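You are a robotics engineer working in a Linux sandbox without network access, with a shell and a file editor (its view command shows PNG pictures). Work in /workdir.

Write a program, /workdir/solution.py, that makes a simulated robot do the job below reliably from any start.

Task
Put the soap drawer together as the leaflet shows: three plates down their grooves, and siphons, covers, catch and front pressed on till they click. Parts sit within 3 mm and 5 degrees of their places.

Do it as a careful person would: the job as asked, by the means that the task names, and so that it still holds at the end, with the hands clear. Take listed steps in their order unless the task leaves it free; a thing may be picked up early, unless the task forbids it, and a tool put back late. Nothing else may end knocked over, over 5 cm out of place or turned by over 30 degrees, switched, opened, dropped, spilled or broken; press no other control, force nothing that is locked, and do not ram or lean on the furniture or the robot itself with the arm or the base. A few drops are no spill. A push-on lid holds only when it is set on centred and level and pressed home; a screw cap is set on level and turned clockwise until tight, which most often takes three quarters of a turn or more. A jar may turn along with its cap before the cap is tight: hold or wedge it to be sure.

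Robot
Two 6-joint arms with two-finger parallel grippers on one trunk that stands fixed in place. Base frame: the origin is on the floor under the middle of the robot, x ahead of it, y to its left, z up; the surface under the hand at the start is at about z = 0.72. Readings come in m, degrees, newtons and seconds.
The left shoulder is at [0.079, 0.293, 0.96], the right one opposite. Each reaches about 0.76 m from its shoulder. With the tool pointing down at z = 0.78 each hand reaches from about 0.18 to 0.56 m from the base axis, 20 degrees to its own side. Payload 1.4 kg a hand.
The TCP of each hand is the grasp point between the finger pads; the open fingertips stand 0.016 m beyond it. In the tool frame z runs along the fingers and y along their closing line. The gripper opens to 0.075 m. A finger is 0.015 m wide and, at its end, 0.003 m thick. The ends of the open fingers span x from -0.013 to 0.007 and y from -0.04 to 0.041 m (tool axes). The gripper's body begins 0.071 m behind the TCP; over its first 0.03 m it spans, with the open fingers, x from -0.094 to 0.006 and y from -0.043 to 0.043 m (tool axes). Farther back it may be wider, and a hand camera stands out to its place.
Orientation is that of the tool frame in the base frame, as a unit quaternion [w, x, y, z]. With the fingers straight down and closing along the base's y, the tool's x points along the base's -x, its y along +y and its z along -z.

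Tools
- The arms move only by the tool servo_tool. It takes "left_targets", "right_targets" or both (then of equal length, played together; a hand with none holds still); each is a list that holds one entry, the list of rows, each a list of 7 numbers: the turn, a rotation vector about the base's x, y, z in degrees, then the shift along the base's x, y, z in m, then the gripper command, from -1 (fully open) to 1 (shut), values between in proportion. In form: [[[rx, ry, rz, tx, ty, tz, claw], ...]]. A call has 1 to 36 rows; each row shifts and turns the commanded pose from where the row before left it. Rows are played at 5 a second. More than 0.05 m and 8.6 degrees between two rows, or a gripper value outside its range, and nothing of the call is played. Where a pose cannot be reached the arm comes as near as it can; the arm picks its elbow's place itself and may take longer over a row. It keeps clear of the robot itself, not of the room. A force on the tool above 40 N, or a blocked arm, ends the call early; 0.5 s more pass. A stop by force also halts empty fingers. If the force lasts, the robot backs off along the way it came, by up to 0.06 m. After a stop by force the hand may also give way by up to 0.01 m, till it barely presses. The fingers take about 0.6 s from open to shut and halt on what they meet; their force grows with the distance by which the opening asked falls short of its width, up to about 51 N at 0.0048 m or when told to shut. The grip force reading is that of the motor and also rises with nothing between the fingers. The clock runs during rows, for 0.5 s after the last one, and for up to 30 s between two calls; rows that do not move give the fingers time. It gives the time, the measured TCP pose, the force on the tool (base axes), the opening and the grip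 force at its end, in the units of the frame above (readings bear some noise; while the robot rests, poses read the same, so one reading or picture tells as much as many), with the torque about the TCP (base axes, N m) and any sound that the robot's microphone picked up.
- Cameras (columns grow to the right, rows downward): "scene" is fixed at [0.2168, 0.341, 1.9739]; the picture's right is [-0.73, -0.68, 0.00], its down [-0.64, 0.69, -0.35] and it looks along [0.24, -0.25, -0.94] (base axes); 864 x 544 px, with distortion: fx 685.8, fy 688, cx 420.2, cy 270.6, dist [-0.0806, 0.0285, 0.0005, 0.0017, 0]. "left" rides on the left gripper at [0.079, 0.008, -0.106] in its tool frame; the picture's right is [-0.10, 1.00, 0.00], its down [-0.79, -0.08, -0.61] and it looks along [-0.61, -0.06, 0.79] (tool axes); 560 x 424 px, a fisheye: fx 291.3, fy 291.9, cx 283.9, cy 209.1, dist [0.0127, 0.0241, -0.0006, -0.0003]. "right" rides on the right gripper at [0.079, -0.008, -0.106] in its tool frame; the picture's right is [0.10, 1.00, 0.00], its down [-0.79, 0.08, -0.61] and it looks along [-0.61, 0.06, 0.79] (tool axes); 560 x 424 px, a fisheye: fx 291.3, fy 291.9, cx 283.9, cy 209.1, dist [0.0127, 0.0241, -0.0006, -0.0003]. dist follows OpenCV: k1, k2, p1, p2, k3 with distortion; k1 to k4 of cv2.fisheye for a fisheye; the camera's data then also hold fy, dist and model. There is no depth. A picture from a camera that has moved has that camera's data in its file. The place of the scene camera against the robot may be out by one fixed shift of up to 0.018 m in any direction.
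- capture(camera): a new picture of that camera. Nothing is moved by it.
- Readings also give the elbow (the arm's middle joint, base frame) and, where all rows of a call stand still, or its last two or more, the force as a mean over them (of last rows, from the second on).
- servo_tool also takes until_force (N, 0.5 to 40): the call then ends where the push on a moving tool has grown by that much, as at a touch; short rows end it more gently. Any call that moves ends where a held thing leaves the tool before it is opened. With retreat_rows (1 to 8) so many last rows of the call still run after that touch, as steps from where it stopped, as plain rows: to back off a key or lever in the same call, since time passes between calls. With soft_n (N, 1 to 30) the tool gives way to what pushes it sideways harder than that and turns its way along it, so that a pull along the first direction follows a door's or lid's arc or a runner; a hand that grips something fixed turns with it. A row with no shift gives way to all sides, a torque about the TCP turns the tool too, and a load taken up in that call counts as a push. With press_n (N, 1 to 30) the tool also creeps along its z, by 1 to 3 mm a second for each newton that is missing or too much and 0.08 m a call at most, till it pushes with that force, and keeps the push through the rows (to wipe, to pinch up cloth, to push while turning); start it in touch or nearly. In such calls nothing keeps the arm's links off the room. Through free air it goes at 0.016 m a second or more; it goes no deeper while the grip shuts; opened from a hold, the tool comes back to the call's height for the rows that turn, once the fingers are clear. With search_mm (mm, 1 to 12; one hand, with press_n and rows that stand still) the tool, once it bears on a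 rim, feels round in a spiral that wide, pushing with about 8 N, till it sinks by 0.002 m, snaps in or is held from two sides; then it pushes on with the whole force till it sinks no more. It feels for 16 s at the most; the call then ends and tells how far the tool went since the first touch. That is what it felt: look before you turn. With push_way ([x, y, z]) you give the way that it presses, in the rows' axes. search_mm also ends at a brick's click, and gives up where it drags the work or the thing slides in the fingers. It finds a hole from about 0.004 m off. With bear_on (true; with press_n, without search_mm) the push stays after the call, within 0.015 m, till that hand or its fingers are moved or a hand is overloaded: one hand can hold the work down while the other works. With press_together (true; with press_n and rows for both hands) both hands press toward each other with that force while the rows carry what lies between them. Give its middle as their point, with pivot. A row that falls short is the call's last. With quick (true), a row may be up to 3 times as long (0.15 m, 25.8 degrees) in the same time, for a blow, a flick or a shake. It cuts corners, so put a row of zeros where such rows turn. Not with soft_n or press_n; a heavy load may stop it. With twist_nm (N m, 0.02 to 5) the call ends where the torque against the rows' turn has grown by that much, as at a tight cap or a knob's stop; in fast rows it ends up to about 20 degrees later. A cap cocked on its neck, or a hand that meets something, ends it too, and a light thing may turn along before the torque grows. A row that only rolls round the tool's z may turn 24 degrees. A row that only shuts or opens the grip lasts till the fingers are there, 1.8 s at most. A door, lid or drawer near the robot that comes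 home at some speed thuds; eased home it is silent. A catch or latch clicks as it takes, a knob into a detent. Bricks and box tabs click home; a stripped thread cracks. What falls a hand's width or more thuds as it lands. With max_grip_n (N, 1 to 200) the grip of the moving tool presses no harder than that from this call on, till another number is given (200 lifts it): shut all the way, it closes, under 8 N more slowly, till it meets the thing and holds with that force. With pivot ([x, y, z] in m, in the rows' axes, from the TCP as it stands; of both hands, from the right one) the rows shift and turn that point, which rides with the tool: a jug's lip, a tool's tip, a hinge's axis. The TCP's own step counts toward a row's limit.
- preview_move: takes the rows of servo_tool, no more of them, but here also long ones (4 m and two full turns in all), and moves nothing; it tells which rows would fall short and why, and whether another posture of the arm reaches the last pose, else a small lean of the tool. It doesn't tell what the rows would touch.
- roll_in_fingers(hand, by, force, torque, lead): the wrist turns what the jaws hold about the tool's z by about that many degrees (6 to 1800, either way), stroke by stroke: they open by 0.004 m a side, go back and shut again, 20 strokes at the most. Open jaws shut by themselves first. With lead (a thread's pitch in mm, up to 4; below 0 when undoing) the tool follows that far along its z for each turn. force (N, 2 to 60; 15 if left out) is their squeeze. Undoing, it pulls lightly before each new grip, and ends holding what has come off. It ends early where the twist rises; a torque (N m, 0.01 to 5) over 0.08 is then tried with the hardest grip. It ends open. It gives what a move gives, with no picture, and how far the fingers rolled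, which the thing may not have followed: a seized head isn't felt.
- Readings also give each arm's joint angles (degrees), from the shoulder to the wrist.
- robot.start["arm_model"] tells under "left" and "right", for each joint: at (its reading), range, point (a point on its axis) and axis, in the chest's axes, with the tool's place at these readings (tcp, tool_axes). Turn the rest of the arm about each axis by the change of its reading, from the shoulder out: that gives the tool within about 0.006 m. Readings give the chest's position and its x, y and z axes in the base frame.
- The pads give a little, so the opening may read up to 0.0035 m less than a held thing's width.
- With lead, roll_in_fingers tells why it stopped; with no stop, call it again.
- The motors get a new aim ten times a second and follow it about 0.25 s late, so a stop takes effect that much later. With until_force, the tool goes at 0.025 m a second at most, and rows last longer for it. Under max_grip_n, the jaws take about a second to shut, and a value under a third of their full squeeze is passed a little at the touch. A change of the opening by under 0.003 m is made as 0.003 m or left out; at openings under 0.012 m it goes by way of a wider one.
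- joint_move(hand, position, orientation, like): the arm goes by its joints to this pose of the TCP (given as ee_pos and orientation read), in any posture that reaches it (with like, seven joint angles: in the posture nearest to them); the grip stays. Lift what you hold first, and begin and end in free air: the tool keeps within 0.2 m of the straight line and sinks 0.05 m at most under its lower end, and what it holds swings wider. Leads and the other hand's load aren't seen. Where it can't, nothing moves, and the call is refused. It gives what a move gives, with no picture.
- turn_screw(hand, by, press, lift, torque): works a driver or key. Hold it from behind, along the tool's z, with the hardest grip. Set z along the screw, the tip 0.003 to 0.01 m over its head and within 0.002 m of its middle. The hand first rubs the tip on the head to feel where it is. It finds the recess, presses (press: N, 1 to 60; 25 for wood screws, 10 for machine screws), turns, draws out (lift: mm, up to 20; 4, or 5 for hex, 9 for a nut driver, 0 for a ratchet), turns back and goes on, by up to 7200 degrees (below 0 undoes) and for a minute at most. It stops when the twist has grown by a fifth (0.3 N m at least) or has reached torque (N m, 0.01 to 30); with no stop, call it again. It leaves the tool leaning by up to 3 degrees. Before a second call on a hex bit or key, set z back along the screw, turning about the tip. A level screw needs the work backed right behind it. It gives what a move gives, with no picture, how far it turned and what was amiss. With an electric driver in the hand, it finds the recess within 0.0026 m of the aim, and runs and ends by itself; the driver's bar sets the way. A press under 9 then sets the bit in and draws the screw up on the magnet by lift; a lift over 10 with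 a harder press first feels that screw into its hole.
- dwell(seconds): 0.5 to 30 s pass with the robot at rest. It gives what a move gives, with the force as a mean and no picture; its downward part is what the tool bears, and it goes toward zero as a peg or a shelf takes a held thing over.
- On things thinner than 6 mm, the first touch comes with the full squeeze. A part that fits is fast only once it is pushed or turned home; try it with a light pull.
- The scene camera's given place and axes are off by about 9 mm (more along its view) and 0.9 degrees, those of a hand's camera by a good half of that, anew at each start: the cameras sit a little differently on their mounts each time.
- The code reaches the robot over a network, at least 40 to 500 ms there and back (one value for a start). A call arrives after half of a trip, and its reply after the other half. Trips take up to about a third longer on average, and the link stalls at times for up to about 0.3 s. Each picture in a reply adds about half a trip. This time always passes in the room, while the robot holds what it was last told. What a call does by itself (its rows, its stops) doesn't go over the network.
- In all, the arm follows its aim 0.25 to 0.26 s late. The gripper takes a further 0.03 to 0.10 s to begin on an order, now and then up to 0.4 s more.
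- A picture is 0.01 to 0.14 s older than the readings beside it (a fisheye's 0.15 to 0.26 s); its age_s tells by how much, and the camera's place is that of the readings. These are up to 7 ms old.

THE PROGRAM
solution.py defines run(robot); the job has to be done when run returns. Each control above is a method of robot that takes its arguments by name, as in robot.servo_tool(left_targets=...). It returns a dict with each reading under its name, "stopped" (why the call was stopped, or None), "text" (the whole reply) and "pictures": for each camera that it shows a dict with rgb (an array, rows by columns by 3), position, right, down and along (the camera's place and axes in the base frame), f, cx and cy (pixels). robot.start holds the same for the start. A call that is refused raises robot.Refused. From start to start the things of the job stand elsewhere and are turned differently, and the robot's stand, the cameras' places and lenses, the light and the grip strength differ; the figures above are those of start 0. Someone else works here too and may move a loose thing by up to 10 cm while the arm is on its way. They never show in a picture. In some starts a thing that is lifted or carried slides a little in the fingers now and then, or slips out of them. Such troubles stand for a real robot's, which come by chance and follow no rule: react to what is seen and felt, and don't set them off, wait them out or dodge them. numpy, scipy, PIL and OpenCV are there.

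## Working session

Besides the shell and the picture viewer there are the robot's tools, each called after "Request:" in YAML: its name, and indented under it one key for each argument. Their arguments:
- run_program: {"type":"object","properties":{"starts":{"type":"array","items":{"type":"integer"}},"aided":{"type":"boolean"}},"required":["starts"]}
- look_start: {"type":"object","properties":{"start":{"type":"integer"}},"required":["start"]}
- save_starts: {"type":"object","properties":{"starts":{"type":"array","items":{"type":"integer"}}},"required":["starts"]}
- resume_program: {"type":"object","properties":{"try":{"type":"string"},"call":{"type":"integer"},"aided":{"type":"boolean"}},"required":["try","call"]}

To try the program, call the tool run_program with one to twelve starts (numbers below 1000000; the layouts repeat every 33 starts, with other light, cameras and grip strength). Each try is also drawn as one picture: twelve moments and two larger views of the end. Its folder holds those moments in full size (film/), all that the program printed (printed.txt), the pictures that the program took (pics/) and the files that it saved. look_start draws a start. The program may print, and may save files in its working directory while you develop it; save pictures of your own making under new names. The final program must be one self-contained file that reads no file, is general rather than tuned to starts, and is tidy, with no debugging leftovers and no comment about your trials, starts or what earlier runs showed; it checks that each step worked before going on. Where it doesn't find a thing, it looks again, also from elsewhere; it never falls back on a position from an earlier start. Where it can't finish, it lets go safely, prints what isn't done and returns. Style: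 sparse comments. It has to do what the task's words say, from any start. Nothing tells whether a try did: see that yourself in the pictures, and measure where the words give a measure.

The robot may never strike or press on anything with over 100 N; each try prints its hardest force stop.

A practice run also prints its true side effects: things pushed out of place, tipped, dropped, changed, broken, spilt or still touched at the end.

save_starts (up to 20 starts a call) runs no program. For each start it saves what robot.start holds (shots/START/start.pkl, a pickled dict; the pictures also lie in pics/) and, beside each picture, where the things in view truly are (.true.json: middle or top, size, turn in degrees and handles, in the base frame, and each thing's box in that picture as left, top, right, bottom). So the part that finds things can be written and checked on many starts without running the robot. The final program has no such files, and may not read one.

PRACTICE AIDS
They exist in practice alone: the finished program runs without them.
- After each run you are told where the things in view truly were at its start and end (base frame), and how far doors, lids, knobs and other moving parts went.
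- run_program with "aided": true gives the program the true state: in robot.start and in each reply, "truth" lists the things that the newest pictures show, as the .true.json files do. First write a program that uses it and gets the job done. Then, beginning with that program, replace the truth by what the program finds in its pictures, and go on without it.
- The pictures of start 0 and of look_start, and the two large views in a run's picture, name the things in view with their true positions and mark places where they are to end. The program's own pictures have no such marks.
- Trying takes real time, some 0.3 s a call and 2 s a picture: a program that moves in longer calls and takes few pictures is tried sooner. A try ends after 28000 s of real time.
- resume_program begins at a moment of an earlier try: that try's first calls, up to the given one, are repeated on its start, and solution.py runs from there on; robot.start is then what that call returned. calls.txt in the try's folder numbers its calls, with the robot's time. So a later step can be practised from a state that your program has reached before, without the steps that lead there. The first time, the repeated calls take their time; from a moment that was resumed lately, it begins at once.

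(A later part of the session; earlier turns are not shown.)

```bash
cd /workdir && ls && wc -l src/*.py
```

```text
exp
pics
runs
shots
solution.py
src
src_old
start0
tmp
tools
  120 src/a_geom.py
   54 src/b_kin.py
   74 src/c_shape.py
   45 src/d_parts.py
   60 src/e_view.py
  175 src/f_fit.py
  251 src/g_arm.py
   77 src/h_kit.py
  284 src/i_bench.py
  274 src/j_plan.py
  352 src/k_job.py
 1766 total
```

```bash
cd /workdir && cat src/k_job.py
```

```text
class Hands:
    """The moves that the job is made of. Each checks itself, and raises Trouble if it didn't work."""

    def __init__(self, robot):
        self.link = Link(robot)
        self.bench = Bench(self.link)
        self.planner = Planner(self.bench)
        self.arms, self.parts, self.drawer = self.link.arms, self.bench.parts, self.bench.drawer

    def go(self, arm, goal):
        """Moves a hand through free air, and tells whether there was a way."""
        way = self.planner.way(arm, goal)
        if way is not None and not arm.play(arm.route(way)):
            raise Trouble(f'the {arm.name} arm was stopped on its way')
        return way is not None

    def travel(self, arm, goal):
        if not (self.go(arm, goal) or (self.go(arm.other, arm.other.home) and self.go(arm, goal))):
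            raise Trouble(f'the {arm.name} hand has no clear way')

    def rest(self, arm):
        if gap(arm.T, arm.home)[0] > 0.05:
            self.travel(arm, arm.home)

    def make_room(self, arm, tools):
        if self.planner.free(arm, np.array(tools), self.planner.rival(arm), floor=0).min() < 0.03:
            self.rest(arm.other)

    def observe(self, arm, points, distance, **wishes):
        for goal in self.planner.vantages(arm, points, distance, **wishes):
            if self.go(arm, goal):
                break

    def two_views(self, arm, points, distance, lowest=0):
        views, across = [], None
        for _ in range(2):
            self.observe(arm, points, distance, across=across, lowest=lowest)
            views += self.bench.look(arm)[0]
            across = points.mean(0) - views[-1].T[:3, 3]
        return views

    def post_lookout(self, arm, part, place, tools):
        """Sends the free hand to where it sees a part enter its seat, across the working hand's own line of sight."""
        width = opening_for(arm.width, LEAVING)
        ahead = [body for T in tools for body in arm.hand(Frame(T), width) + arm.limbs(T) + [Body('berth', BERTH, None, T)]]
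        points = apply(place, part.shape.points[::len(part.shape.points) // 24])
        arm.other.set_opening(WIDE)
        self.observe(arm.other, points, 0.14 + part.shape.radius, across=points.mean(0) - (tools[0] @ arm.camera)[:3, 3], avoid=ahead)

    def watch(self, part, *arms):
        if part.parent in self.arms and part.parent.width < 0.4 * part.parent.grip:
            raise Trouble(f'the {part.name} has slipped out')
        self.bench.look(*arms, at=part)
        if part.astray:
            raise Trouble(f'the {part.name} is not where it should be')

    def approach(self, arm, part, grasp):
        self.make_room(arm, [part.T @ grasp.pose, part.T @ grasp.pose @ BACK])
        arm.set_opening(self.planner.opening(arm, part, grasp))
        self.travel(arm, part.T @ grasp.pose @ BACK)

    def grasp(self, arm, part, grasp, *helpers):
        """Brings the open fingers round a part by sight and shuts them."""
        planned = part.middle
        for move, near in ((BACK, 0.003), (np.eye(4), 0.0015)):
            for turn in range(4):
                self.watch(part, arm, *helpers)
                if np.linalg.norm(part.middle - planned) > 0.012:
                    raise Trouble(f'the {part.name} has moved')
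                distance, angle = gap(arm.T, part.T @ grasp.pose @ move)
                if turn == 3 or (distance < near * (1 + turn / 3) and angle < 2.5):
                    break
                arm.nudge(part.T @ grasp.pose @ move, 0.85)
            if move is BACK:
                arm.nudge(part.T @ grasp.pose, step=0.007)
        miss = twist_between(np.eye(4), inv(arm.T) @ part.T @ grasp.pose)
        arm.set_opening(0)
        if not -0.004 < arm.width - grasp.width < 0.003 or arm.width < 0.0005:
            arm.set_opening(opening_for(max(arm.width, grasp.width), LEAVING))
            raise Trouble(f'the {arm.name} hand has no hold on the {part.name}')
        part.parent, part.local = arm, nudged(np.eye(4), miss * [0, 1, 0, 1, 0, 1]) @ inv(grasp.pose)
        part.cov, part.grip_cost, arm.grip = doubt(0.1, 0.1), grasp.cost, arm.width
        part.loosen(1.5, [1, 0.5, 1], PADS)

    def pick(self, part, step):
        arm, grasp, part.T = step
        self.approach(arm, part, grasp)
        inside = part is not self.drawer and self.drawer.distance(part.middle[None] * [1, 1, 0] + EZ * TABLE)[0] < 0.01
        self.grasp(arm, part, grasp)
        part.came_from = part.T
        arm.nudge(shifted(arm.T, EZ * (0.065 if inside else 0.03)), step=0.007)
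        self.watch(part, arm)

    def release(self, part, support, place):
        """Lets go of a part, which should then come to rest at this place."""
        arm, part.parent = part.parent, support
        part.T = place
        arm.set_opening(opening_for(arm.width, LEAVING))
        arm.nudge(arm.T @ BACK, step=0.007)
        arm.touched = True

    def put_down(self, part, place):
        arm = part.parent
        self.make_room(arm, [place @ inv(part.local)])
        self.travel(arm, shifted(place, EZ * 0.025) @ inv(part.local))
        self.bench.look(arm, at=part)
        arm.nudge(shifted(place, EZ * 0.006) @ inv(part.local))
        arm.lower(0.016)
        self.release(part, None, pose(rot(EZ, heading(part.T @ inv(place))) @ place[:3, :3], (*part.T[:2, 3], place[2, 3])))
        part.cov = doubt([0.05, 0.05, 2], [3, 3, 0.1])
        self.watch(part, arm)

    def hand_over(self, part, step):
        giver, (taker, grasp, place) = part.parent, step
        self.make_room(giver, [place @ inv(part.local)])
        self.travel(giver, place @ inv(part.local))
        self.watch(part, giver)
        taker.set_opening(opening_for(grasp.width))
        if not self.go(taker, part.T @ grasp.pose @ BACK):
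            raise Trouble(f'the {taker.name} hand has no clear way to the {part.name}')
        self.grasp(taker, part, grasp, giver)
        giver.set_opening(opening_for(giver.width))
        giver.nudge(giver.T @ BACK @ BACK, step=0.01)
        taker.touched = True
        self.watch(part, taker, giver)

    def seat(self, part, shift=0):
        T = self.drawer.T @ shifted(part.seat, shift)
        return T @ pose(rot(EZ, heading(inv(T) @ part.T))) if part.shape is SIPHON else T

    def offset(self, part, shift=0):
        """How far a part is beside its seat and above it, and by how many degrees it is askew."""
        if self.drawer.astray:
            raise Trouble('the drawer has moved')
        seat = self.seat(part, shift)
        x, y, z = apply(inv(seat), part.T[:3, 3])
        return np.hypot(x, y), z, gap(seat, part.T)[1]

    def align(self, arm, part, shift):
        unloaded = arm.force[2]
        for turn in range(7):
            self.watch(part, arm, arm.other)
            beside, above, askew = self.offset(part, shift)
            if (beside < 0.0005 + 0.0001 * turn and askew < 1 + 0.2 * turn and above < 0.004) or arm.force[2] > unloaded + 12:
                break
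            arm.nudge(self.seat(part, shift) @ inv(part.local), 1 if above > 0.008 else 0.6)

    def sink(self, arm, part, aim, low):
        """Lowers an aligned part, at first by a little, and tells whether it has gone in."""
        travel = part.kind.travel
        for height in sorted({travel - 0.007, max(travel - 0.016, low), low}, reverse=True):
            arm.nudge(self.seat(part, aim + EZ * height) @ inv(part.local))
            arm.touched = True
            self.watch(part, arm, arm.other)
            beside, above, askew = self.offset(part)
            if above > height + 0.004 or beside > 0.0025 or askew > 4:
                return above < max(travel - 0.012, 0.004) and beside < 0.0025 and askew < 4
        return True

    def insert(self, part, step):
        arm, grasp, place = step
        travel, low, clicks = part.kind.travel, place[2, 3] - self.seat(part)[2, 3], self.link.clicks
        seated, entry = place @ grasp.pose, shifted(place, EZ * (travel - low))
        hover = shifted(entry @ grasp.pose, EZ * 0.02)
        self.make_room(arm, [seated, hover, seated @ BACK])
        self.travel(arm, hover)
        self.post_lookout(arm, part, blend(entry, place, 0.15), [entry @ grasp.pose, seated @ BACK])
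        for attempt in range(7):
            aim = self.planner.random.normal(0, 0.0002 * attempt, 3) * [1, 1, 0]
            self.align(arm, part, aim + EZ * (travel + 0.004))
            aligned = arm.order
            if self.sink(arm, part, aim, low) or self.link.clicks > clicks:
                break
            arm.steer(shifted(aligned, EZ * 0.004), 0.005)
        else:
            raise Trouble(f'the {part.name} does not go in')
        part.clicked |= self.link.clicks > clicks
        if low < 0.001 and self.planner.lean(arm, arm.T) < 0.5:
            self.press(arm, part)
        self.leave(arm, part)

    def press(self, arm, part):
        """Pushes harder and harder till the part clicks."""
        clicks, order = self.link.clicks, arm.order
        for newtons in range(5, 46, 5):
            if part.clicked or arm.force[2] > 34 or not arm.push(order, -EZ * newtons):
                break
            part.clicked |= self.link.clicks > clicks
        arm.steer(order, 0.005)
        part.clicked |= self.link.clicks > clicks

    def leave(self, arm, part):
        if arm.force[2] > 6:
            arm.steer(shifted(arm.order, EZ * min(arm.force[2], 20) / 3000))
        self.release(part, self.drawer, self.seat(part))
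        part.cov = doubt(0.5, [0.3, 0.3, 1.5])
        self.bench.look(arm, arm.other, at=part)

    def press_anew(self, part):
        """Takes a part that sits on its seat from above, and presses it home."""
        options = [(*self.planner.insertions(arm, part, part.kind.grasps, pressing=True), arm) for arm in self.arms]
        cost, places, arm = min(options, key=lambda option: option[0].min())
        if np.isinf(cost.min()):
            raise Trouble(f'no hand can press the {part.name}')
        grasp, place = part.kind.grasp(cost.argmin()), places[cost.argmin()]
        part.T = part.T @ inv(self.seat(part)) @ place
        self.approach(arm, part, grasp)
        self.post_lookout(arm, part, place, [place @ grasp.pose])
        self.grasp(arm, part, grasp, arm.other)
        self.press(arm, part)
        self.leave(arm, part)


class Job(Hands):
    def survey(self):
        bench = self.bench
        for arm in self.arms:
            for x, y in ((0.29, 0.28), (0.3, 0.15), (0.28, 0.4)):
                self.travel(arm, pose(rot(EY, 22) @ DOWN, (x, y * arm.side, 0.81)))
                if arm.calibrate():
                    break
            self.rest(arm)
        views = [bench.overview()]
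        if not bench.locate(self.drawer, views):
            raise Trouble('the drawer is not in sight')
        for arm in self.arms:
            self.observe(arm, apply(self.drawer.T, box(-0.1, 0.1, -0.07, 0.07, 0.05, 0.05)), 0.3, lowest=0.86)
            arm.gain = white_balance(self.link.picture(arm.name))
            views += bench.look(arm)[0]
            views += self.two_views(arm, apply(bench.board.T, box(-0.12, 0.02, 0.02 * arm.side, 0.28 * arm.side, 0.05, 0.05)), 0.26, 0.85)
            self.rest(arm)
        bench.recentre(views)
        for part in self.parts:
            bench.locate(part, views)

    def find(self, things):
        """Looks for things that are missing: from above, and then with the hands from all round."""
        bench, free = self.bench, [arm for arm in self.arms if not self.bench.held(arm)]
        for arm in free:
            self.rest(arm)
        for thing in set(things) - {self.drawer}:
            thing.local = None
        view = bench.overview()
        things = [thing for thing in things if not bench.locate(thing, [view])]
        for arm, (x, y) in itertools.product(free, ((0.32, 0.03), (0.35, 0.3), (0.55, 0.1), (0.55, 0.35))):
            if things:
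                views = self.two_views(arm, box(-0.07, 0.07, -0.07, 0.07, 0, 0) + [x, y * arm.side, 0.74], 0.25, 0.84)
                things = [thing for thing in things if not (bench.locate(thing, views) or bench.locate(thing, views[::-1]))]
                self.rest(arm)

    def inspect(self, part):
        """Settles from close by how a part lies."""
        middle = part.middle
        if any(np.less(gap(part.T, rack.T), (0.006, 10)).all() for rack in self.bench.racks):
            return
        arm = self.arms[int(middle[1] < 0)]
        self.rest(arm.other)
        arm.set_opening(WIDE)
        views = self.two_views(arm, apply(part.T, part.shape.points[::len(part.shape.points) // 12]), 0.12 + part.shape.radius, 0.79)
        found = self.bench.search(part, part.kind.rests, middle, views, [part.T])
        part.local, part.cov, part.astray = found and found[1], doubt(0.5, 0.5), False
        if not found:
            raise Trouble(f'the {part.name} has left its place')
        if self.seated(part):
            part.attach(self.drawer)

    def seated(self, part):
        beside, above, askew = self.offset(part)
        return not part.astray and beside < 0.0025 and above < (0.0025 if part.clicked else 0.01) and askew < 4

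    def move_drawer(self, places):
        if self.drawer.parent is None:
            pick, put = self.planner.removal(self.drawer, places)
            self.pick(self.drawer, pick)
            places = [put.place]
        self.put_down(self.drawer, places[0])

    def assemble(self, part):
        missing = [p for p in self.parts if p.parent is None and (p.astray and p.local is not None or p is part and p.local is None)]
        if missing:
            self.find(missing)
        if part.local is None:
            raise Trouble(f'the {part.name} is not in sight')
        if part.parent is None:
            self.inspect(part)
        for _ in range(6):
            if part.parent is not self.drawer:
                steps = self.planner.plan(part)
                if steps is None:
                    if part.parent:
                        self.put_down(part, self.planner.parking(part))
                    raise Trouble(f'no way was found to bring the {part.name} to its place')
                (self.pick if part.parent is None else self.hand_over if len(steps) > 1 else self.insert)(part, steps[0])
        for _ in range(2):
            if not part.clicked and self.seated(part):
                self.press_anew(part)
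        if not self.seated(part):
            part.attach(None)
            part.astray = False
            raise Trouble(f'the {part.name} does not sit right')

    def recover(self):
        """Gets the hands clear and takes stock of what they hold and of the drawer."""
        bench = self.bench
        for arm in self.arms:
            load = bench.held(arm)
            if load and arm.width < 0.4 * arm.grip:
                load.attach(None)
                load.astray = True
        for arm in sorted(self.arms, key=lambda arm: bench.held(arm) is not None):
            if self.planner.free(arm, arm.T, self.planner.obstacles() + self.planner.rival(arm)) < 0.015:
                arm.line(shifted(arm.T, EZ * 0.05) if bench.held(arm) else arm.T @ BACK)
        if self.drawer.astray and self.drawer.parent is None:
            self.find([self.drawer])
        for load in filter(None, map(bench.held, self.arms)):
            if load.astray and load is not self.drawer:
                self.put_down(load, self.planner.parking(load))

    def attempt(self, step, *arguments):
        for tries in range(8):
            try:
                if tries:
                    self.recover()
                return step(*arguments)
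            except Trouble as trouble:
                last = trouble
        raise last

    def work(self):
        self.attempt(self.survey)
        self.attempt(lambda: self.move_drawer(self.planner.workplaces()))
        home = self.drawer.came_from
        for part in self.parts:
            self.attempt(self.assemble, part)
        self.attempt(self.move_drawer, [pose(rot(EZ, heading(home)), (*home[:2, 3], BOARD_TOP))])

    def stand_back(self):
        for load in filter(None, map(self.bench.held, self.arms)):
            self.put_down(load, self.planner.parking(load))
        for arm in self.arms:
            self.rest(arm)


def run(robot):
    job = Job(robot)
    for stage in (job.work, lambda: job.attempt(job.stand_back)):
        try:
            stage()
        except Trouble as trouble:
            print(f'Stopped: {trouble}.')
    undone = [part.name for part in job.parts if part.parent is not job.drawer or not part.clicked]
    print('Not done: ' + ', '.join(undone) if undone else 'The soap drawer is put together.')
```

```bash
cd /workdir && cat src/i_bench.py src/h_kit.py
```

```text
def alike(other, body):
    return other is not body and other.colour in (None, body.colour, body.colour.replace('grey', 'white'))


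class Patch:
    """A picture's surroundings of a point: 1 where a body's colour shows, -1 where not, 0 where that tells nothing."""

    def __init__(self, view, body, point, others):
        self.shape, eye = body.shape, view.T[:3, 3]
        self.T, self.range = pose(facing(point - eye), eye), np.linalg.norm(point - eye)
        self.cell = self.shape.radius / 20
        self.half = 38 + int(0.02 / self.cell)
        grid = np.mgrid[-self.half:self.half + 1, -self.half:self.half + 1].T.reshape(-1, 2)
        rays = np.c_[grid * self.cell, np.full(len(grid), self.range)] @ self.T[:3, :3].T
        pixels = view.project(eye + rays)
        evidence = view.inside(pixels) * (2 * likeness(sample(view.rgb, pixels), body.colour) - 1)
        for other in [*others, *view.robot]:
            if other is not body:
                beyond = (other.hit(eye, rays) - 1) * self.range / self.shape.radius
                evidence[beyond < np.where(evidence < 0, 1, 1e9 if alike(other, body) else -1)] = 0
        self.evidence = np.float32(evidence).reshape(2 * self.half + 1, -1)

    def cells(self, points):
        local = apply(inv(self.T), points)
        return local[:, :2] / local[:, 2:] * self.range / self.cell

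    def silhouette(self, T, half):
        mask = np.zeros((6 * half + 3,) * 2, np.float32)
        for value, pieces in ((1, self.shape.pieces), (0, self.shape.holes)):
            for piece in pieces:
                corners = np.int32(16 * (3 * (self.cells(apply(T, piece)) + half) + 1))
                cv2.fillConvexPoly(mask, cv2.convexHull(corners), value, shift=4)
        return cv2.resize(mask, (2 * half + 1,) * 2, interpolation=cv2.INTER_AREA)

    def best(self, R):
        """The score of the shape, so turned, at its best place, and the ray to its middle there."""
        mask = self.silhouette(pose(R, apply(self.T, EZ * self.range) - R @ self.shape.middle), 24)
        _, score, _, at = cv2.minMaxLoc(cv2.matchTemplate(self.evidence, mask, cv2.TM_CCORR))
        return score, unit(self.T[:3, :3] @ np.r_[(np.array(at) + 24 - self.half) * self.cell, self.range])

    def score(self, T):
        """The evidence within the shape's outline, and the most that it could be."""
        inside = self.silhouette(T, self.half) * self.evidence
        return inside.sum(), np.abs(inside).sum()


class Bench:
    """What is known of the things on the table, and the looking that keeps it true."""

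    def __init__(self, link):
        self.link, self.arms, self.parts = link, link.arms, make_parts()
        self.board, self.drawer = Body('board', BOARD, 'green'), make_drawer()
        self.racks = [Body('rack', RACK, 'wood', pose(p=(x / 1000, y / 1000, 0)), self.board) for x, y in RACKS]
        self.fixtures = [Body('peg', PEG, 'wood', pose(p=(x / 1000, y / 1000, 0)), self.board) for x, y in PEGS] + self.racks
        self.slab = Body('board', SLAB, None, np.eye(4), self.board)
        self.surroundings = [Body('surroundings', shape, None, np.eye(4), self.board) for shape in (LEAFLET, LAUNDRY)]
        self.scene = None

    def things(self):
        return [body for body in [self.drawer, *self.parts] if body.local is not None]

    def held(self, arm):
        return next((thing for thing in self.things() if thing.parent is arm), None)

    def level(self, point):
        return BOARD_TOP if self.slab.distance(np.array([[*point[:2], BOARD_TOP]]))[0] < 0.003 else TABLE

    def overview(self):
        picture = self.link.picture('scene')
        view = View(picture, white_balance(picture))
        view.robot = [body.frozen() for arm in self.arms for body in arm.bodies()]
        if self.scene:
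            view.local = self.scene.local
        else:
            self.find_board(view)
        self.scene = view
        return view

    def find_board(self, view):
        mask = cv2.morphologyEx(np.uint8(likeness(view.rgb, 'green') > 0.5), cv2.MORPH_OPEN, np.ones((3, 3)))
        outlines = cv2.findContours(mask, cv2.RETR_EXTERNAL, cv2.CHAIN_APPROX_SIMPLE)[0]
        if outlines:
            points = view.on_level(max(outlines, key=cv2.contourArea)[:, 0], BOARD_TOP)
            middle, (a, b), yaw = cv2.minAreaRect(np.float32(points[:, :2]))
            self.board.local = pose(rot(EZ, (yaw + 90 * (a > b) + 90) % 180 - 90), (*middle, BOARD_TOP))
            view.cov = doubt(0.9, 12)
        if not outlines or match(fit([view], [view], [self.board], [8, 5, 3, 2])).share < 0.4:
            raise Trouble('the work board is not in sight')

    def recentre(self, views):
        """Moves what the scene camera has placed to where the arms have found it."""
        move = inv(nudged(np.eye(4), np.mean([arm.error[6:12] for arm in self.arms], 0) * [0, 0, 1, 1, 1, 0]))
        for frame in (self.board, self.drawer, *views, *self.arms):
            frame.local = move @ frame.local
        for arm in self.arms:
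            arm.error[6:12] = twist_between(np.eye(4), move @ arm.base)

    def spots(self, view, body):
        """Where a view has patches of a body's colour that nothing else explains, the likeliest first."""
        mask = likeness(view.rgb, body.colour) > 0.5
        mask[0, 0] = True
        pixels, eye = np.argwhere(mask)[:, ::-1], view.T[:3, 3]
        points = view.on_level(pixels, BOARD_TOP + 0.012)
        keep = (points[:, 0] > 0.17) & (np.abs(points[:, 1]) < 0.65) & (apply(inv(self.board.T), points)[:, 0] < 0.18)
        keep &= self.slab.distance(points) < 0.25
        for other in [*self.surroundings, *view.robot, *self.things()]:
            if alike(other, body):
                keep[keep] = np.isinf(other.hit(eye, points[keep] - eye))
        mask[mask] = keep
        _, _, stats, middles = cv2.connectedComponentsWithStats(cv2.morphologyEx(np.uint8(mask), cv2.MORPH_OPEN, np.ones((3, 3))))
        points = view.on_level(np.nan_to_num(middles), BOARD_TOP + 0.012)
        size = stats[:, 4] * (np.linalg.norm(points - eye, axis=1) / view.focal[0] / body.shape.radius) ** 2
        return [points[k] for k in np.argsort(np.abs(np.log(size + 1e-9))) if k and 0.08 < size[k] < 6][:3]

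    def search(self, body, rests, point, views, guesses=()):
        """The pose near a point that best explains the views, with its score; or None."""
        others = self.things() + self.fixtures
        patches = [Patch(view, body, point, others) for view in views]
        ranked = []
        for R in (R for rest in rests for R in rot(EZ, np.arange(0, 360, 12)) @ rest):
            scores, rays = zip(*(patch.best(R) for patch in patches))
            height = self.level(point) - ((body.shape.corners - body.shape.middle) @ R[2]).min()
            across = [max(s, 1) * (np.eye(3) - np.outer(r, r)) for s, r in zip(scores, rays)] + [30 * np.outer(EZ, EZ)]
            middle = np.linalg.solve(sum(across), sum(A @ p for A, p in zip(across, [p.T[:3, 3] for p in patches] + [EZ * height])))
            ranked.append((sum(scores), pose(R, middle - R @ body.shape.middle)))
        poses = list(guesses)
        for _, T in sorted(ranked, key=lambda r: -r[0]):
            axes = slice(2, 3) if body.shape is SIPHON else slice(0, 3)
            if len(poses) < 8 and all((T * kept)[:3, axes].sum(0).min() < 0.8 for kept in poses):
                poses.append(T)
        best, others = None, [o for o in others if o is not body]
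        span = max(view.focal[0] * body.shape.radius / patch.range for view, patch in zip(views, patches))
        for k, T in enumerate(poses):
            trial = Body(body.name, body.shape, body.colour, T)
            trial.cov = doubt(2, 2) if k < len(guesses) else doubt([5, 5, 10], 6) if len(views) > 1 else doubt([0.5, 0.5, 10], [6, 6, 0.5])
            share = match(fit([trial], views, [trial], np.geomspace(max(3, span / 8), 2, 5), others)).share
            score, most = np.sum([patch.score(trial.T) for patch in patches], 0)
            sunk = -self.slab.distance(apply(trial.T, body.shape.corners)).min()
            merit = score * (1 + share) * np.interp(sunk, [0.002, 0.004], [1, 0.7])
            if score > max(0.4 * most, 30) and share > 0.25 and (best is None or merit > best[0]):
                best = merit, trial.T
        return best

    def rim_places(self, view, yaws):
        """Poses of the drawer at which its rims lie best on the thin bright lines of a view."""
        cell, half, found = 0.002, 64, []
        x, y = np.meshgrid(np.arange(0.05, 0.85, cell), np.arange(-0.45, 0.45, cell))
        rims = [piece for piece in DRAWER.pieces if piece[:, 2].max() == RIM]
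        for level in (TABLE, BOARD_TOP):
            pixels = view.project(np.stack([x, y, np.full_like(x, level + RIM)], -1))
            white = np.log(sample(view.rgb.min(2), pixels) + 20)
            lines = np.minimum(cv2.morphologyEx(white, cv2.MORPH_TOPHAT, np.ones((5, 5))), 0.2) * view.inside(pixels)
            lines = cv2.GaussianBlur(lines, (0, 0), 0.8) - cv2.GaussianBlur(lines, (0, 0), 3)
            for R in rot(EZ, yaws):
                template = np.zeros((2 * half + 1,) * 2, np.float32)
                for rim in rims:
                    cv2.fillConvexPoly(template, cv2.convexHull(np.int32(16 * (rim @ R[:2].T / cell + half))), 1, shift=4)
                _, score, _, (i, j) = cv2.minMaxLoc(cv2.matchTemplate(lines, template / template.sum(), cv2.TM_CCORR))
                found.append((score, pose(R, (x[0, i + half], y[j + half, 0], level))))
        return [T for _, T in sorted(found, key=lambda f: -f[0]) if T[2, 3] == self.level(T[:3, 3])]

    def contest(self, frame, bodies, views, starts, cov, tries=1):
        """Fits a frame from guesses round each of these poses, and gives the best share of matched edges with its pose."""
        kept, others, found = (frame.local, frame.cov), self.things() + self.fixtures, []
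        twists = np.random.default_rng(0).multivariate_normal(np.zeros(6), cov, tries) * np.linspace(0, 1.5, tries)[:, None]
        reaches = [14, 9, 5, 3, 2] if views[0].fisheye else [3, 3, 2]
        for start, twist in itertools.product(starts, twists):
            frame.local, frame.cov = start, cov
            share, due = match(fit([frame], views, bodies, reaches, others, {frame: nudged(start, twist)}))
            found.append((share * (due > 25), frame.local))
        frame.local, frame.cov = kept
        return max(found, key=lambda f: f[0])

    def locate(self, body, views):
        """Looks for a body all over the first view, with the help of the others."""
        if body is self.drawer:
            places = self.rim_places(views[0], np.arange(0, 360, 3))[:6] + [body.local] * (body.local is not None)
            bodies = [body] + [part for part in self.parts if part.parent is body]
            share, T = self.contest(body, bodies, views, places, doubt([0.3, 0.3, 2], [3, 3, 0.3]))
            found = [(share, T)] if share > 0.65 else []
        else:
            found = [self.search(body, [], apply(T, PLATE.middle), views, [T]) for T in self.stands(body)]
            if not any(found):
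                found = [self.search(body, body.kind.rests, point, views) for point in self.spots(views[0], body)]
        if any(found):
            body.parent, body.local, body.cov = None, max(filter(None, found), key=lambda f: f[0])[1], doubt(2, 2)
            body.astray = False
        return any(found)

    def stands(self, body):
        return [rack.T for rack in self.racks if body.kind.shape is PLATE]

    def look(self, *arms, at=None):
        """Takes the hands' pictures and brings the hands and what they show into agreement with them."""
        self.link.call('dwell', seconds=0.5)
        views = [arm.view() for arm in arms]
        for thing in self.things():
            if thing.parent in arms:
                thing.loosen(*(([0.5, 1, 0.5], [0.3, 0.2, 0.6]) if thing.parent.touched else (0.3, 0.2)), PADS)
            elif thing.parent is None and thing is self.drawer and any(arm.touched for arm in arms):
                thing.loosen([0, 0, 2], [3, 3, 0], thing.middle)
            elif thing.parent is None and np.trace(thing.cov[3:, 3:]) < 0.002 ** 2:
                thing.loosen([0, 0, 0.4], [0.7, 0.7, 0], thing.middle)
        for arm in arms:
            arm.expect()
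        groups = self.settle(arms, views, at)
        for arm, view in zip(arms, views):
            arm.learn()
            view.attach(None)
            view.robot = [body.frozen() for body in view.robot]
        return views, groups

    def settle(self, arms, views, at=None):
        things = [thing for thing in self.things() if thing.chain()[-1] not in set(self.arms) - set(arms)]
        anchors = [self.board, *self.fixtures] + [thing for thing in things if thing.chain()[-1] not in arms]
        priors = {frame: (frame.local, frame.cov) for frame in [*arms, *things]}

        def restore(frames):
            for frame in frames:
                frame.local, frame.cov = priors[frame]

        def fit_all(reaches):
            guesses = {frame: frame.local for frame in priors}
            restore(priors)
            return fit(list(priors), views, [self.board, *self.fixtures, *things], reaches + [5, 3, 2], guesses=guesses)

        for arm, view in zip(arms, views):
            if np.trace(arm.cov[:3, :3]) > np.radians(4) ** 2:
                self.first_sight(arm, view, anchors)
        groups = fit_all([12, 8])
        if any([self.resight(arm, view, anchors, groups) for arm, view in zip(arms, views)]):
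            groups = fit_all([])
        for thing in things:
            if thing in (self.drawer, at) and self.refit(thing, views, groups):
                priors[thing] = thing.local, doubt(0.5, 1)
                groups = fit_all([])
        for thing in things:
            share, due = match([e for e in groups if e.body is thing])
            thing.astray = share < 0.25 if due > 25 else thing.astray
        restore(thing for thing in things if thing.astray)
        return groups

    def first_sight(self, arm, view, anchors):
        """Finds a hand that may be some centimetres and degrees from where it is read."""
        read, starts = arm.T, []
        for shift in 0.03 * np.array([0 * EX, EX, -EX, EY, -EY]):
            arm.local = shifted(read, shift)
            starts.append(best_turn(view, [self.board, self.drawer]) @ inv(view.local))
        share, T = self.contest(arm, anchors, [view], starts, doubt(4, 25))
        arm.local = T if share > 0.5 else read
        if arm.local is read:
            raise Trouble(f"the {arm.name} hand's picture doesn't show what it should")

    def resight(self, arm, view, anchors, groups):
        """Tries other poses for a hand whose picture matches poorly, and tells whether one was better."""
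        groups = [e for e in groups if e.view is view and e.body in anchors]
        whole, drawer = match(groups), match([e for e in groups if e.body is self.drawer])
        if (whole.due < 150 or whole.share > 0.45) and (drawer.due < 150 or drawer.share > 0.72):
            return False
        share, T = self.contest(arm, anchors, [view], [arm.T], doubt(1, 3), 6)
        if share > max(whole.share + 0.06, 0.55):
            arm.local = T
        return arm.local is T

    def refit(self, thing, views, groups):
        """Looks for a thing that matches poorly nearby, and tells whether it was found."""
        before, due = match([e for e in groups if e.body is thing])
        if due <= 25 or before > (0.6 if thing is self.drawer else 0.5):
            return False
        starts, spread = [thing.local], Frame(thing.local)
        spread.cov = doubt(1, 0.5)
        if thing.parent in self.arms:
            spread.loosen([3, 15, 3], [4, 0, 4], PADS)
        else:
            spread.loosen(*((5, 4) if thing.parent else ([0, 0, 8], [8, 8, 0])), apply(thing.local, thing.shape.middle))
        if thing.parent is None and thing is self.drawer:
            starts += self.rim_places(views[0], heading(thing.T) + np.arange(-15, 16, 3))[:1]
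        elif thing.parent is None:
            eye, ray = views[0].T[:3, 3], Patch(views[0], thing, thing.middle, self.things()).best(thing.T[:3, :3])[1]
            starts.append(shifted(thing.T, eye + ray * (thing.middle[2] - eye[2]) / ray[2] - thing.middle))
        share, local = self.contest(thing, [thing], views, starts, spread.cov, 12 // len(starts))
        if share > max(0.6, before + (0.15 if thing is self.drawer else 0.3)):
            thing.local = local
        return thing.local is local
TABLE, BOARD_TOP, RIM = 0.72, 0.728, 0.048
TAKING, LEAVING = 0.016, 0.008
TILTS = np.arange(-180, 180, 7.5)
Grasp = namedtuple('Grasp', 'pose width cost')


def opening_for(width, spare=TAKING):
    return np.minimum(width + spare, WIDE)


class Kind:
    """A shape with its grasps, the ways that it can lie, and the heights (mm) at which it enters its seat and may be let go.

    A pinch is an axis to close along, a point (mm), the width there (mm) and a cost.
    """

    def __init__(self, shape, pinches, rests, travel, engaged, spins=1):
        self.shape, self.travel, self.engaged = shape, travel / 1000, engaged / 1000
        self.spins = pose(rot(EZ, np.arange(spins) * 180 / spins))
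        self.rests = [rot(axis, tilt) for axis, tilts in rests for tilt in tilts]
        found = []
        for (axis, point, width, cost), sign, (depth, extra) in itertools.product(pinches, (1, -1), ((5, 0), (8, 0.2), (11.5, 1))):
            z = rot(axis, TILTS) @ (EX if axis[2] else -EZ)
            y = np.broadcast_to(sign * axis, z.shape)
            grasps = pose(np.stack([np.cross(y, z), y, z], -1), np.array(point) / 1000) @ pose(p=-EZ * depth / 1000)
            found += [(T, width / 1000, cost + extra) for T in grasps[self.admits(grasps, width / 1000)]]
        self.grasps = Grasp(*map(np.array, zip(*found)))

    def admits(self, grasps, width):
        """In which grasps nothing of the part but the pinched faces touches the hand."""
        local = apply(inv(grasps), self.shape.points[::len(self.shape.points) // 700 + 1])
        beside = np.abs(local[..., 1]) - width / 2
        blade = local * [1, 0, 1] + EY * 0.003
        in_blade = FINGERS[0].distance(blade.reshape(-1, 3)).reshape(beside.shape) < 0.0015
        in_palm = PALM.distance(local.reshape(-1, 3)).reshape(beside.shape) < 0.005
        return ~((in_blade & (beside > 0.0004) & (beside < 0.025)) | in_palm).any(1)

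    def grasp(self, index):
        return Grasp(*(field[index] for field in self.grasps))


class Part(Body):
    def __init__(self, name, kind, colour, seat=(0, 0, 0), shape=None):
        super().__init__(name, shape or kind.shape, colour)
        self.kind, self.seat = kind, pose(p=np.array(seat) / 1000)
        self.clicked = kind.shape is PLATE
        self.grip_cost, self.came_from = 0, None


def make_drawer():
    return Part('drawer', Kind(DRAWER, [(EY, (x, -37, 39), 58, 0) for x in (-15, -8, -1)], [(EY, (0,))], 0, 0), 'white')


def make_parts():
    """The parts in the leaflet's order, each with its place in the drawer (mm)."""
    plate = Kind(PLATE, [(EY, (0, 0, 57), 27.6, 0), (EX, (0, 0, 56), 5, 0.2)]
                 + [(EX, (0, y, z), 3.2, 0.5) for y in (-30, 30) for z in (8, 38)],
                 [(EY, (-89, 89))], 45, 12)
    siphon = Kind(SIPHON, [(EY, (0, 0, z), 17, 0) for z in (9, 20, 50)], [(EY, (0, 82, 102))], 30.5, 14, spins=12)
    cover = Kind(COVER, [(EY, (-1.5, 0, 20), 26, 0), (EX, (-1.5, 0, 20), 5, 0.2)]
                 + [(EY, (x, 0, 8), 55, 0.5) for x in (-32, 32)] + [(EZ, (x, 0, 7.4), 3.3, 0.8) for x in (-41, 39)],
                 [(EY, (0, 160, -160)), (EX, (132, -132))], 16.5, 0)
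    catch = Kind(CATCH, [(EY, (x, 0, z), 18.9, abs(x) / 10) for x in (-3, 0, 3) for z in (7, 13, 20)]
                 + [(EY, (-2, 0, 24), 18.9, 0.4), (EX, (0, 0, 16), 14.9, 0.3), (EX, (0, 0, 7), 14.9, 0.3)],
                 [(EY, (0, 90, -90)), (EX, (90, -90))], 14, 4)
    front = Kind(FRONT, [(EX, (0, 0, 60), 10, 0)] + [(EX, (0, y, z), 10, 2) for y in (-67, 67) for z in (20, 38, 56)]
                 + [(EZ, (x, y, 34), 68, 2 + abs(y) / 60) for x in (-3, 0, 3) for y in (-62, -30, 0, 30, 62)],
                 [(EY, (0, 90, -105, -90))], 50, 20)
    return [Part('orange lint comb', plate, 'orange', (GROOVES[2], 27.5, 3), COMB),
            Part('grey divider', plate, 'grey', (GROOVES[1], 27.5, 3)),
            Part('blue liquid gate', plate, 'blue', (GROOVES[0], 27.5, 3), GATE),
            Part('back siphon', siphon, 'blue', (POSTS[1], -37, 7)),
            Part('front siphon', siphon, 'blue', (POSTS[0], -37, 7)),
            Part('yellow cover', cover, 'yellow', (POSTS[1] - 20, -37, 42)),
            Part('pink cover', cover, 'pink', (POSTS[0] - 20, -37, 42)),
            Part('red catch', catch, 'red', (106, 27, 36)),
            Part('teal front', front, 'teal', (-108.1, 0, 0))]
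```

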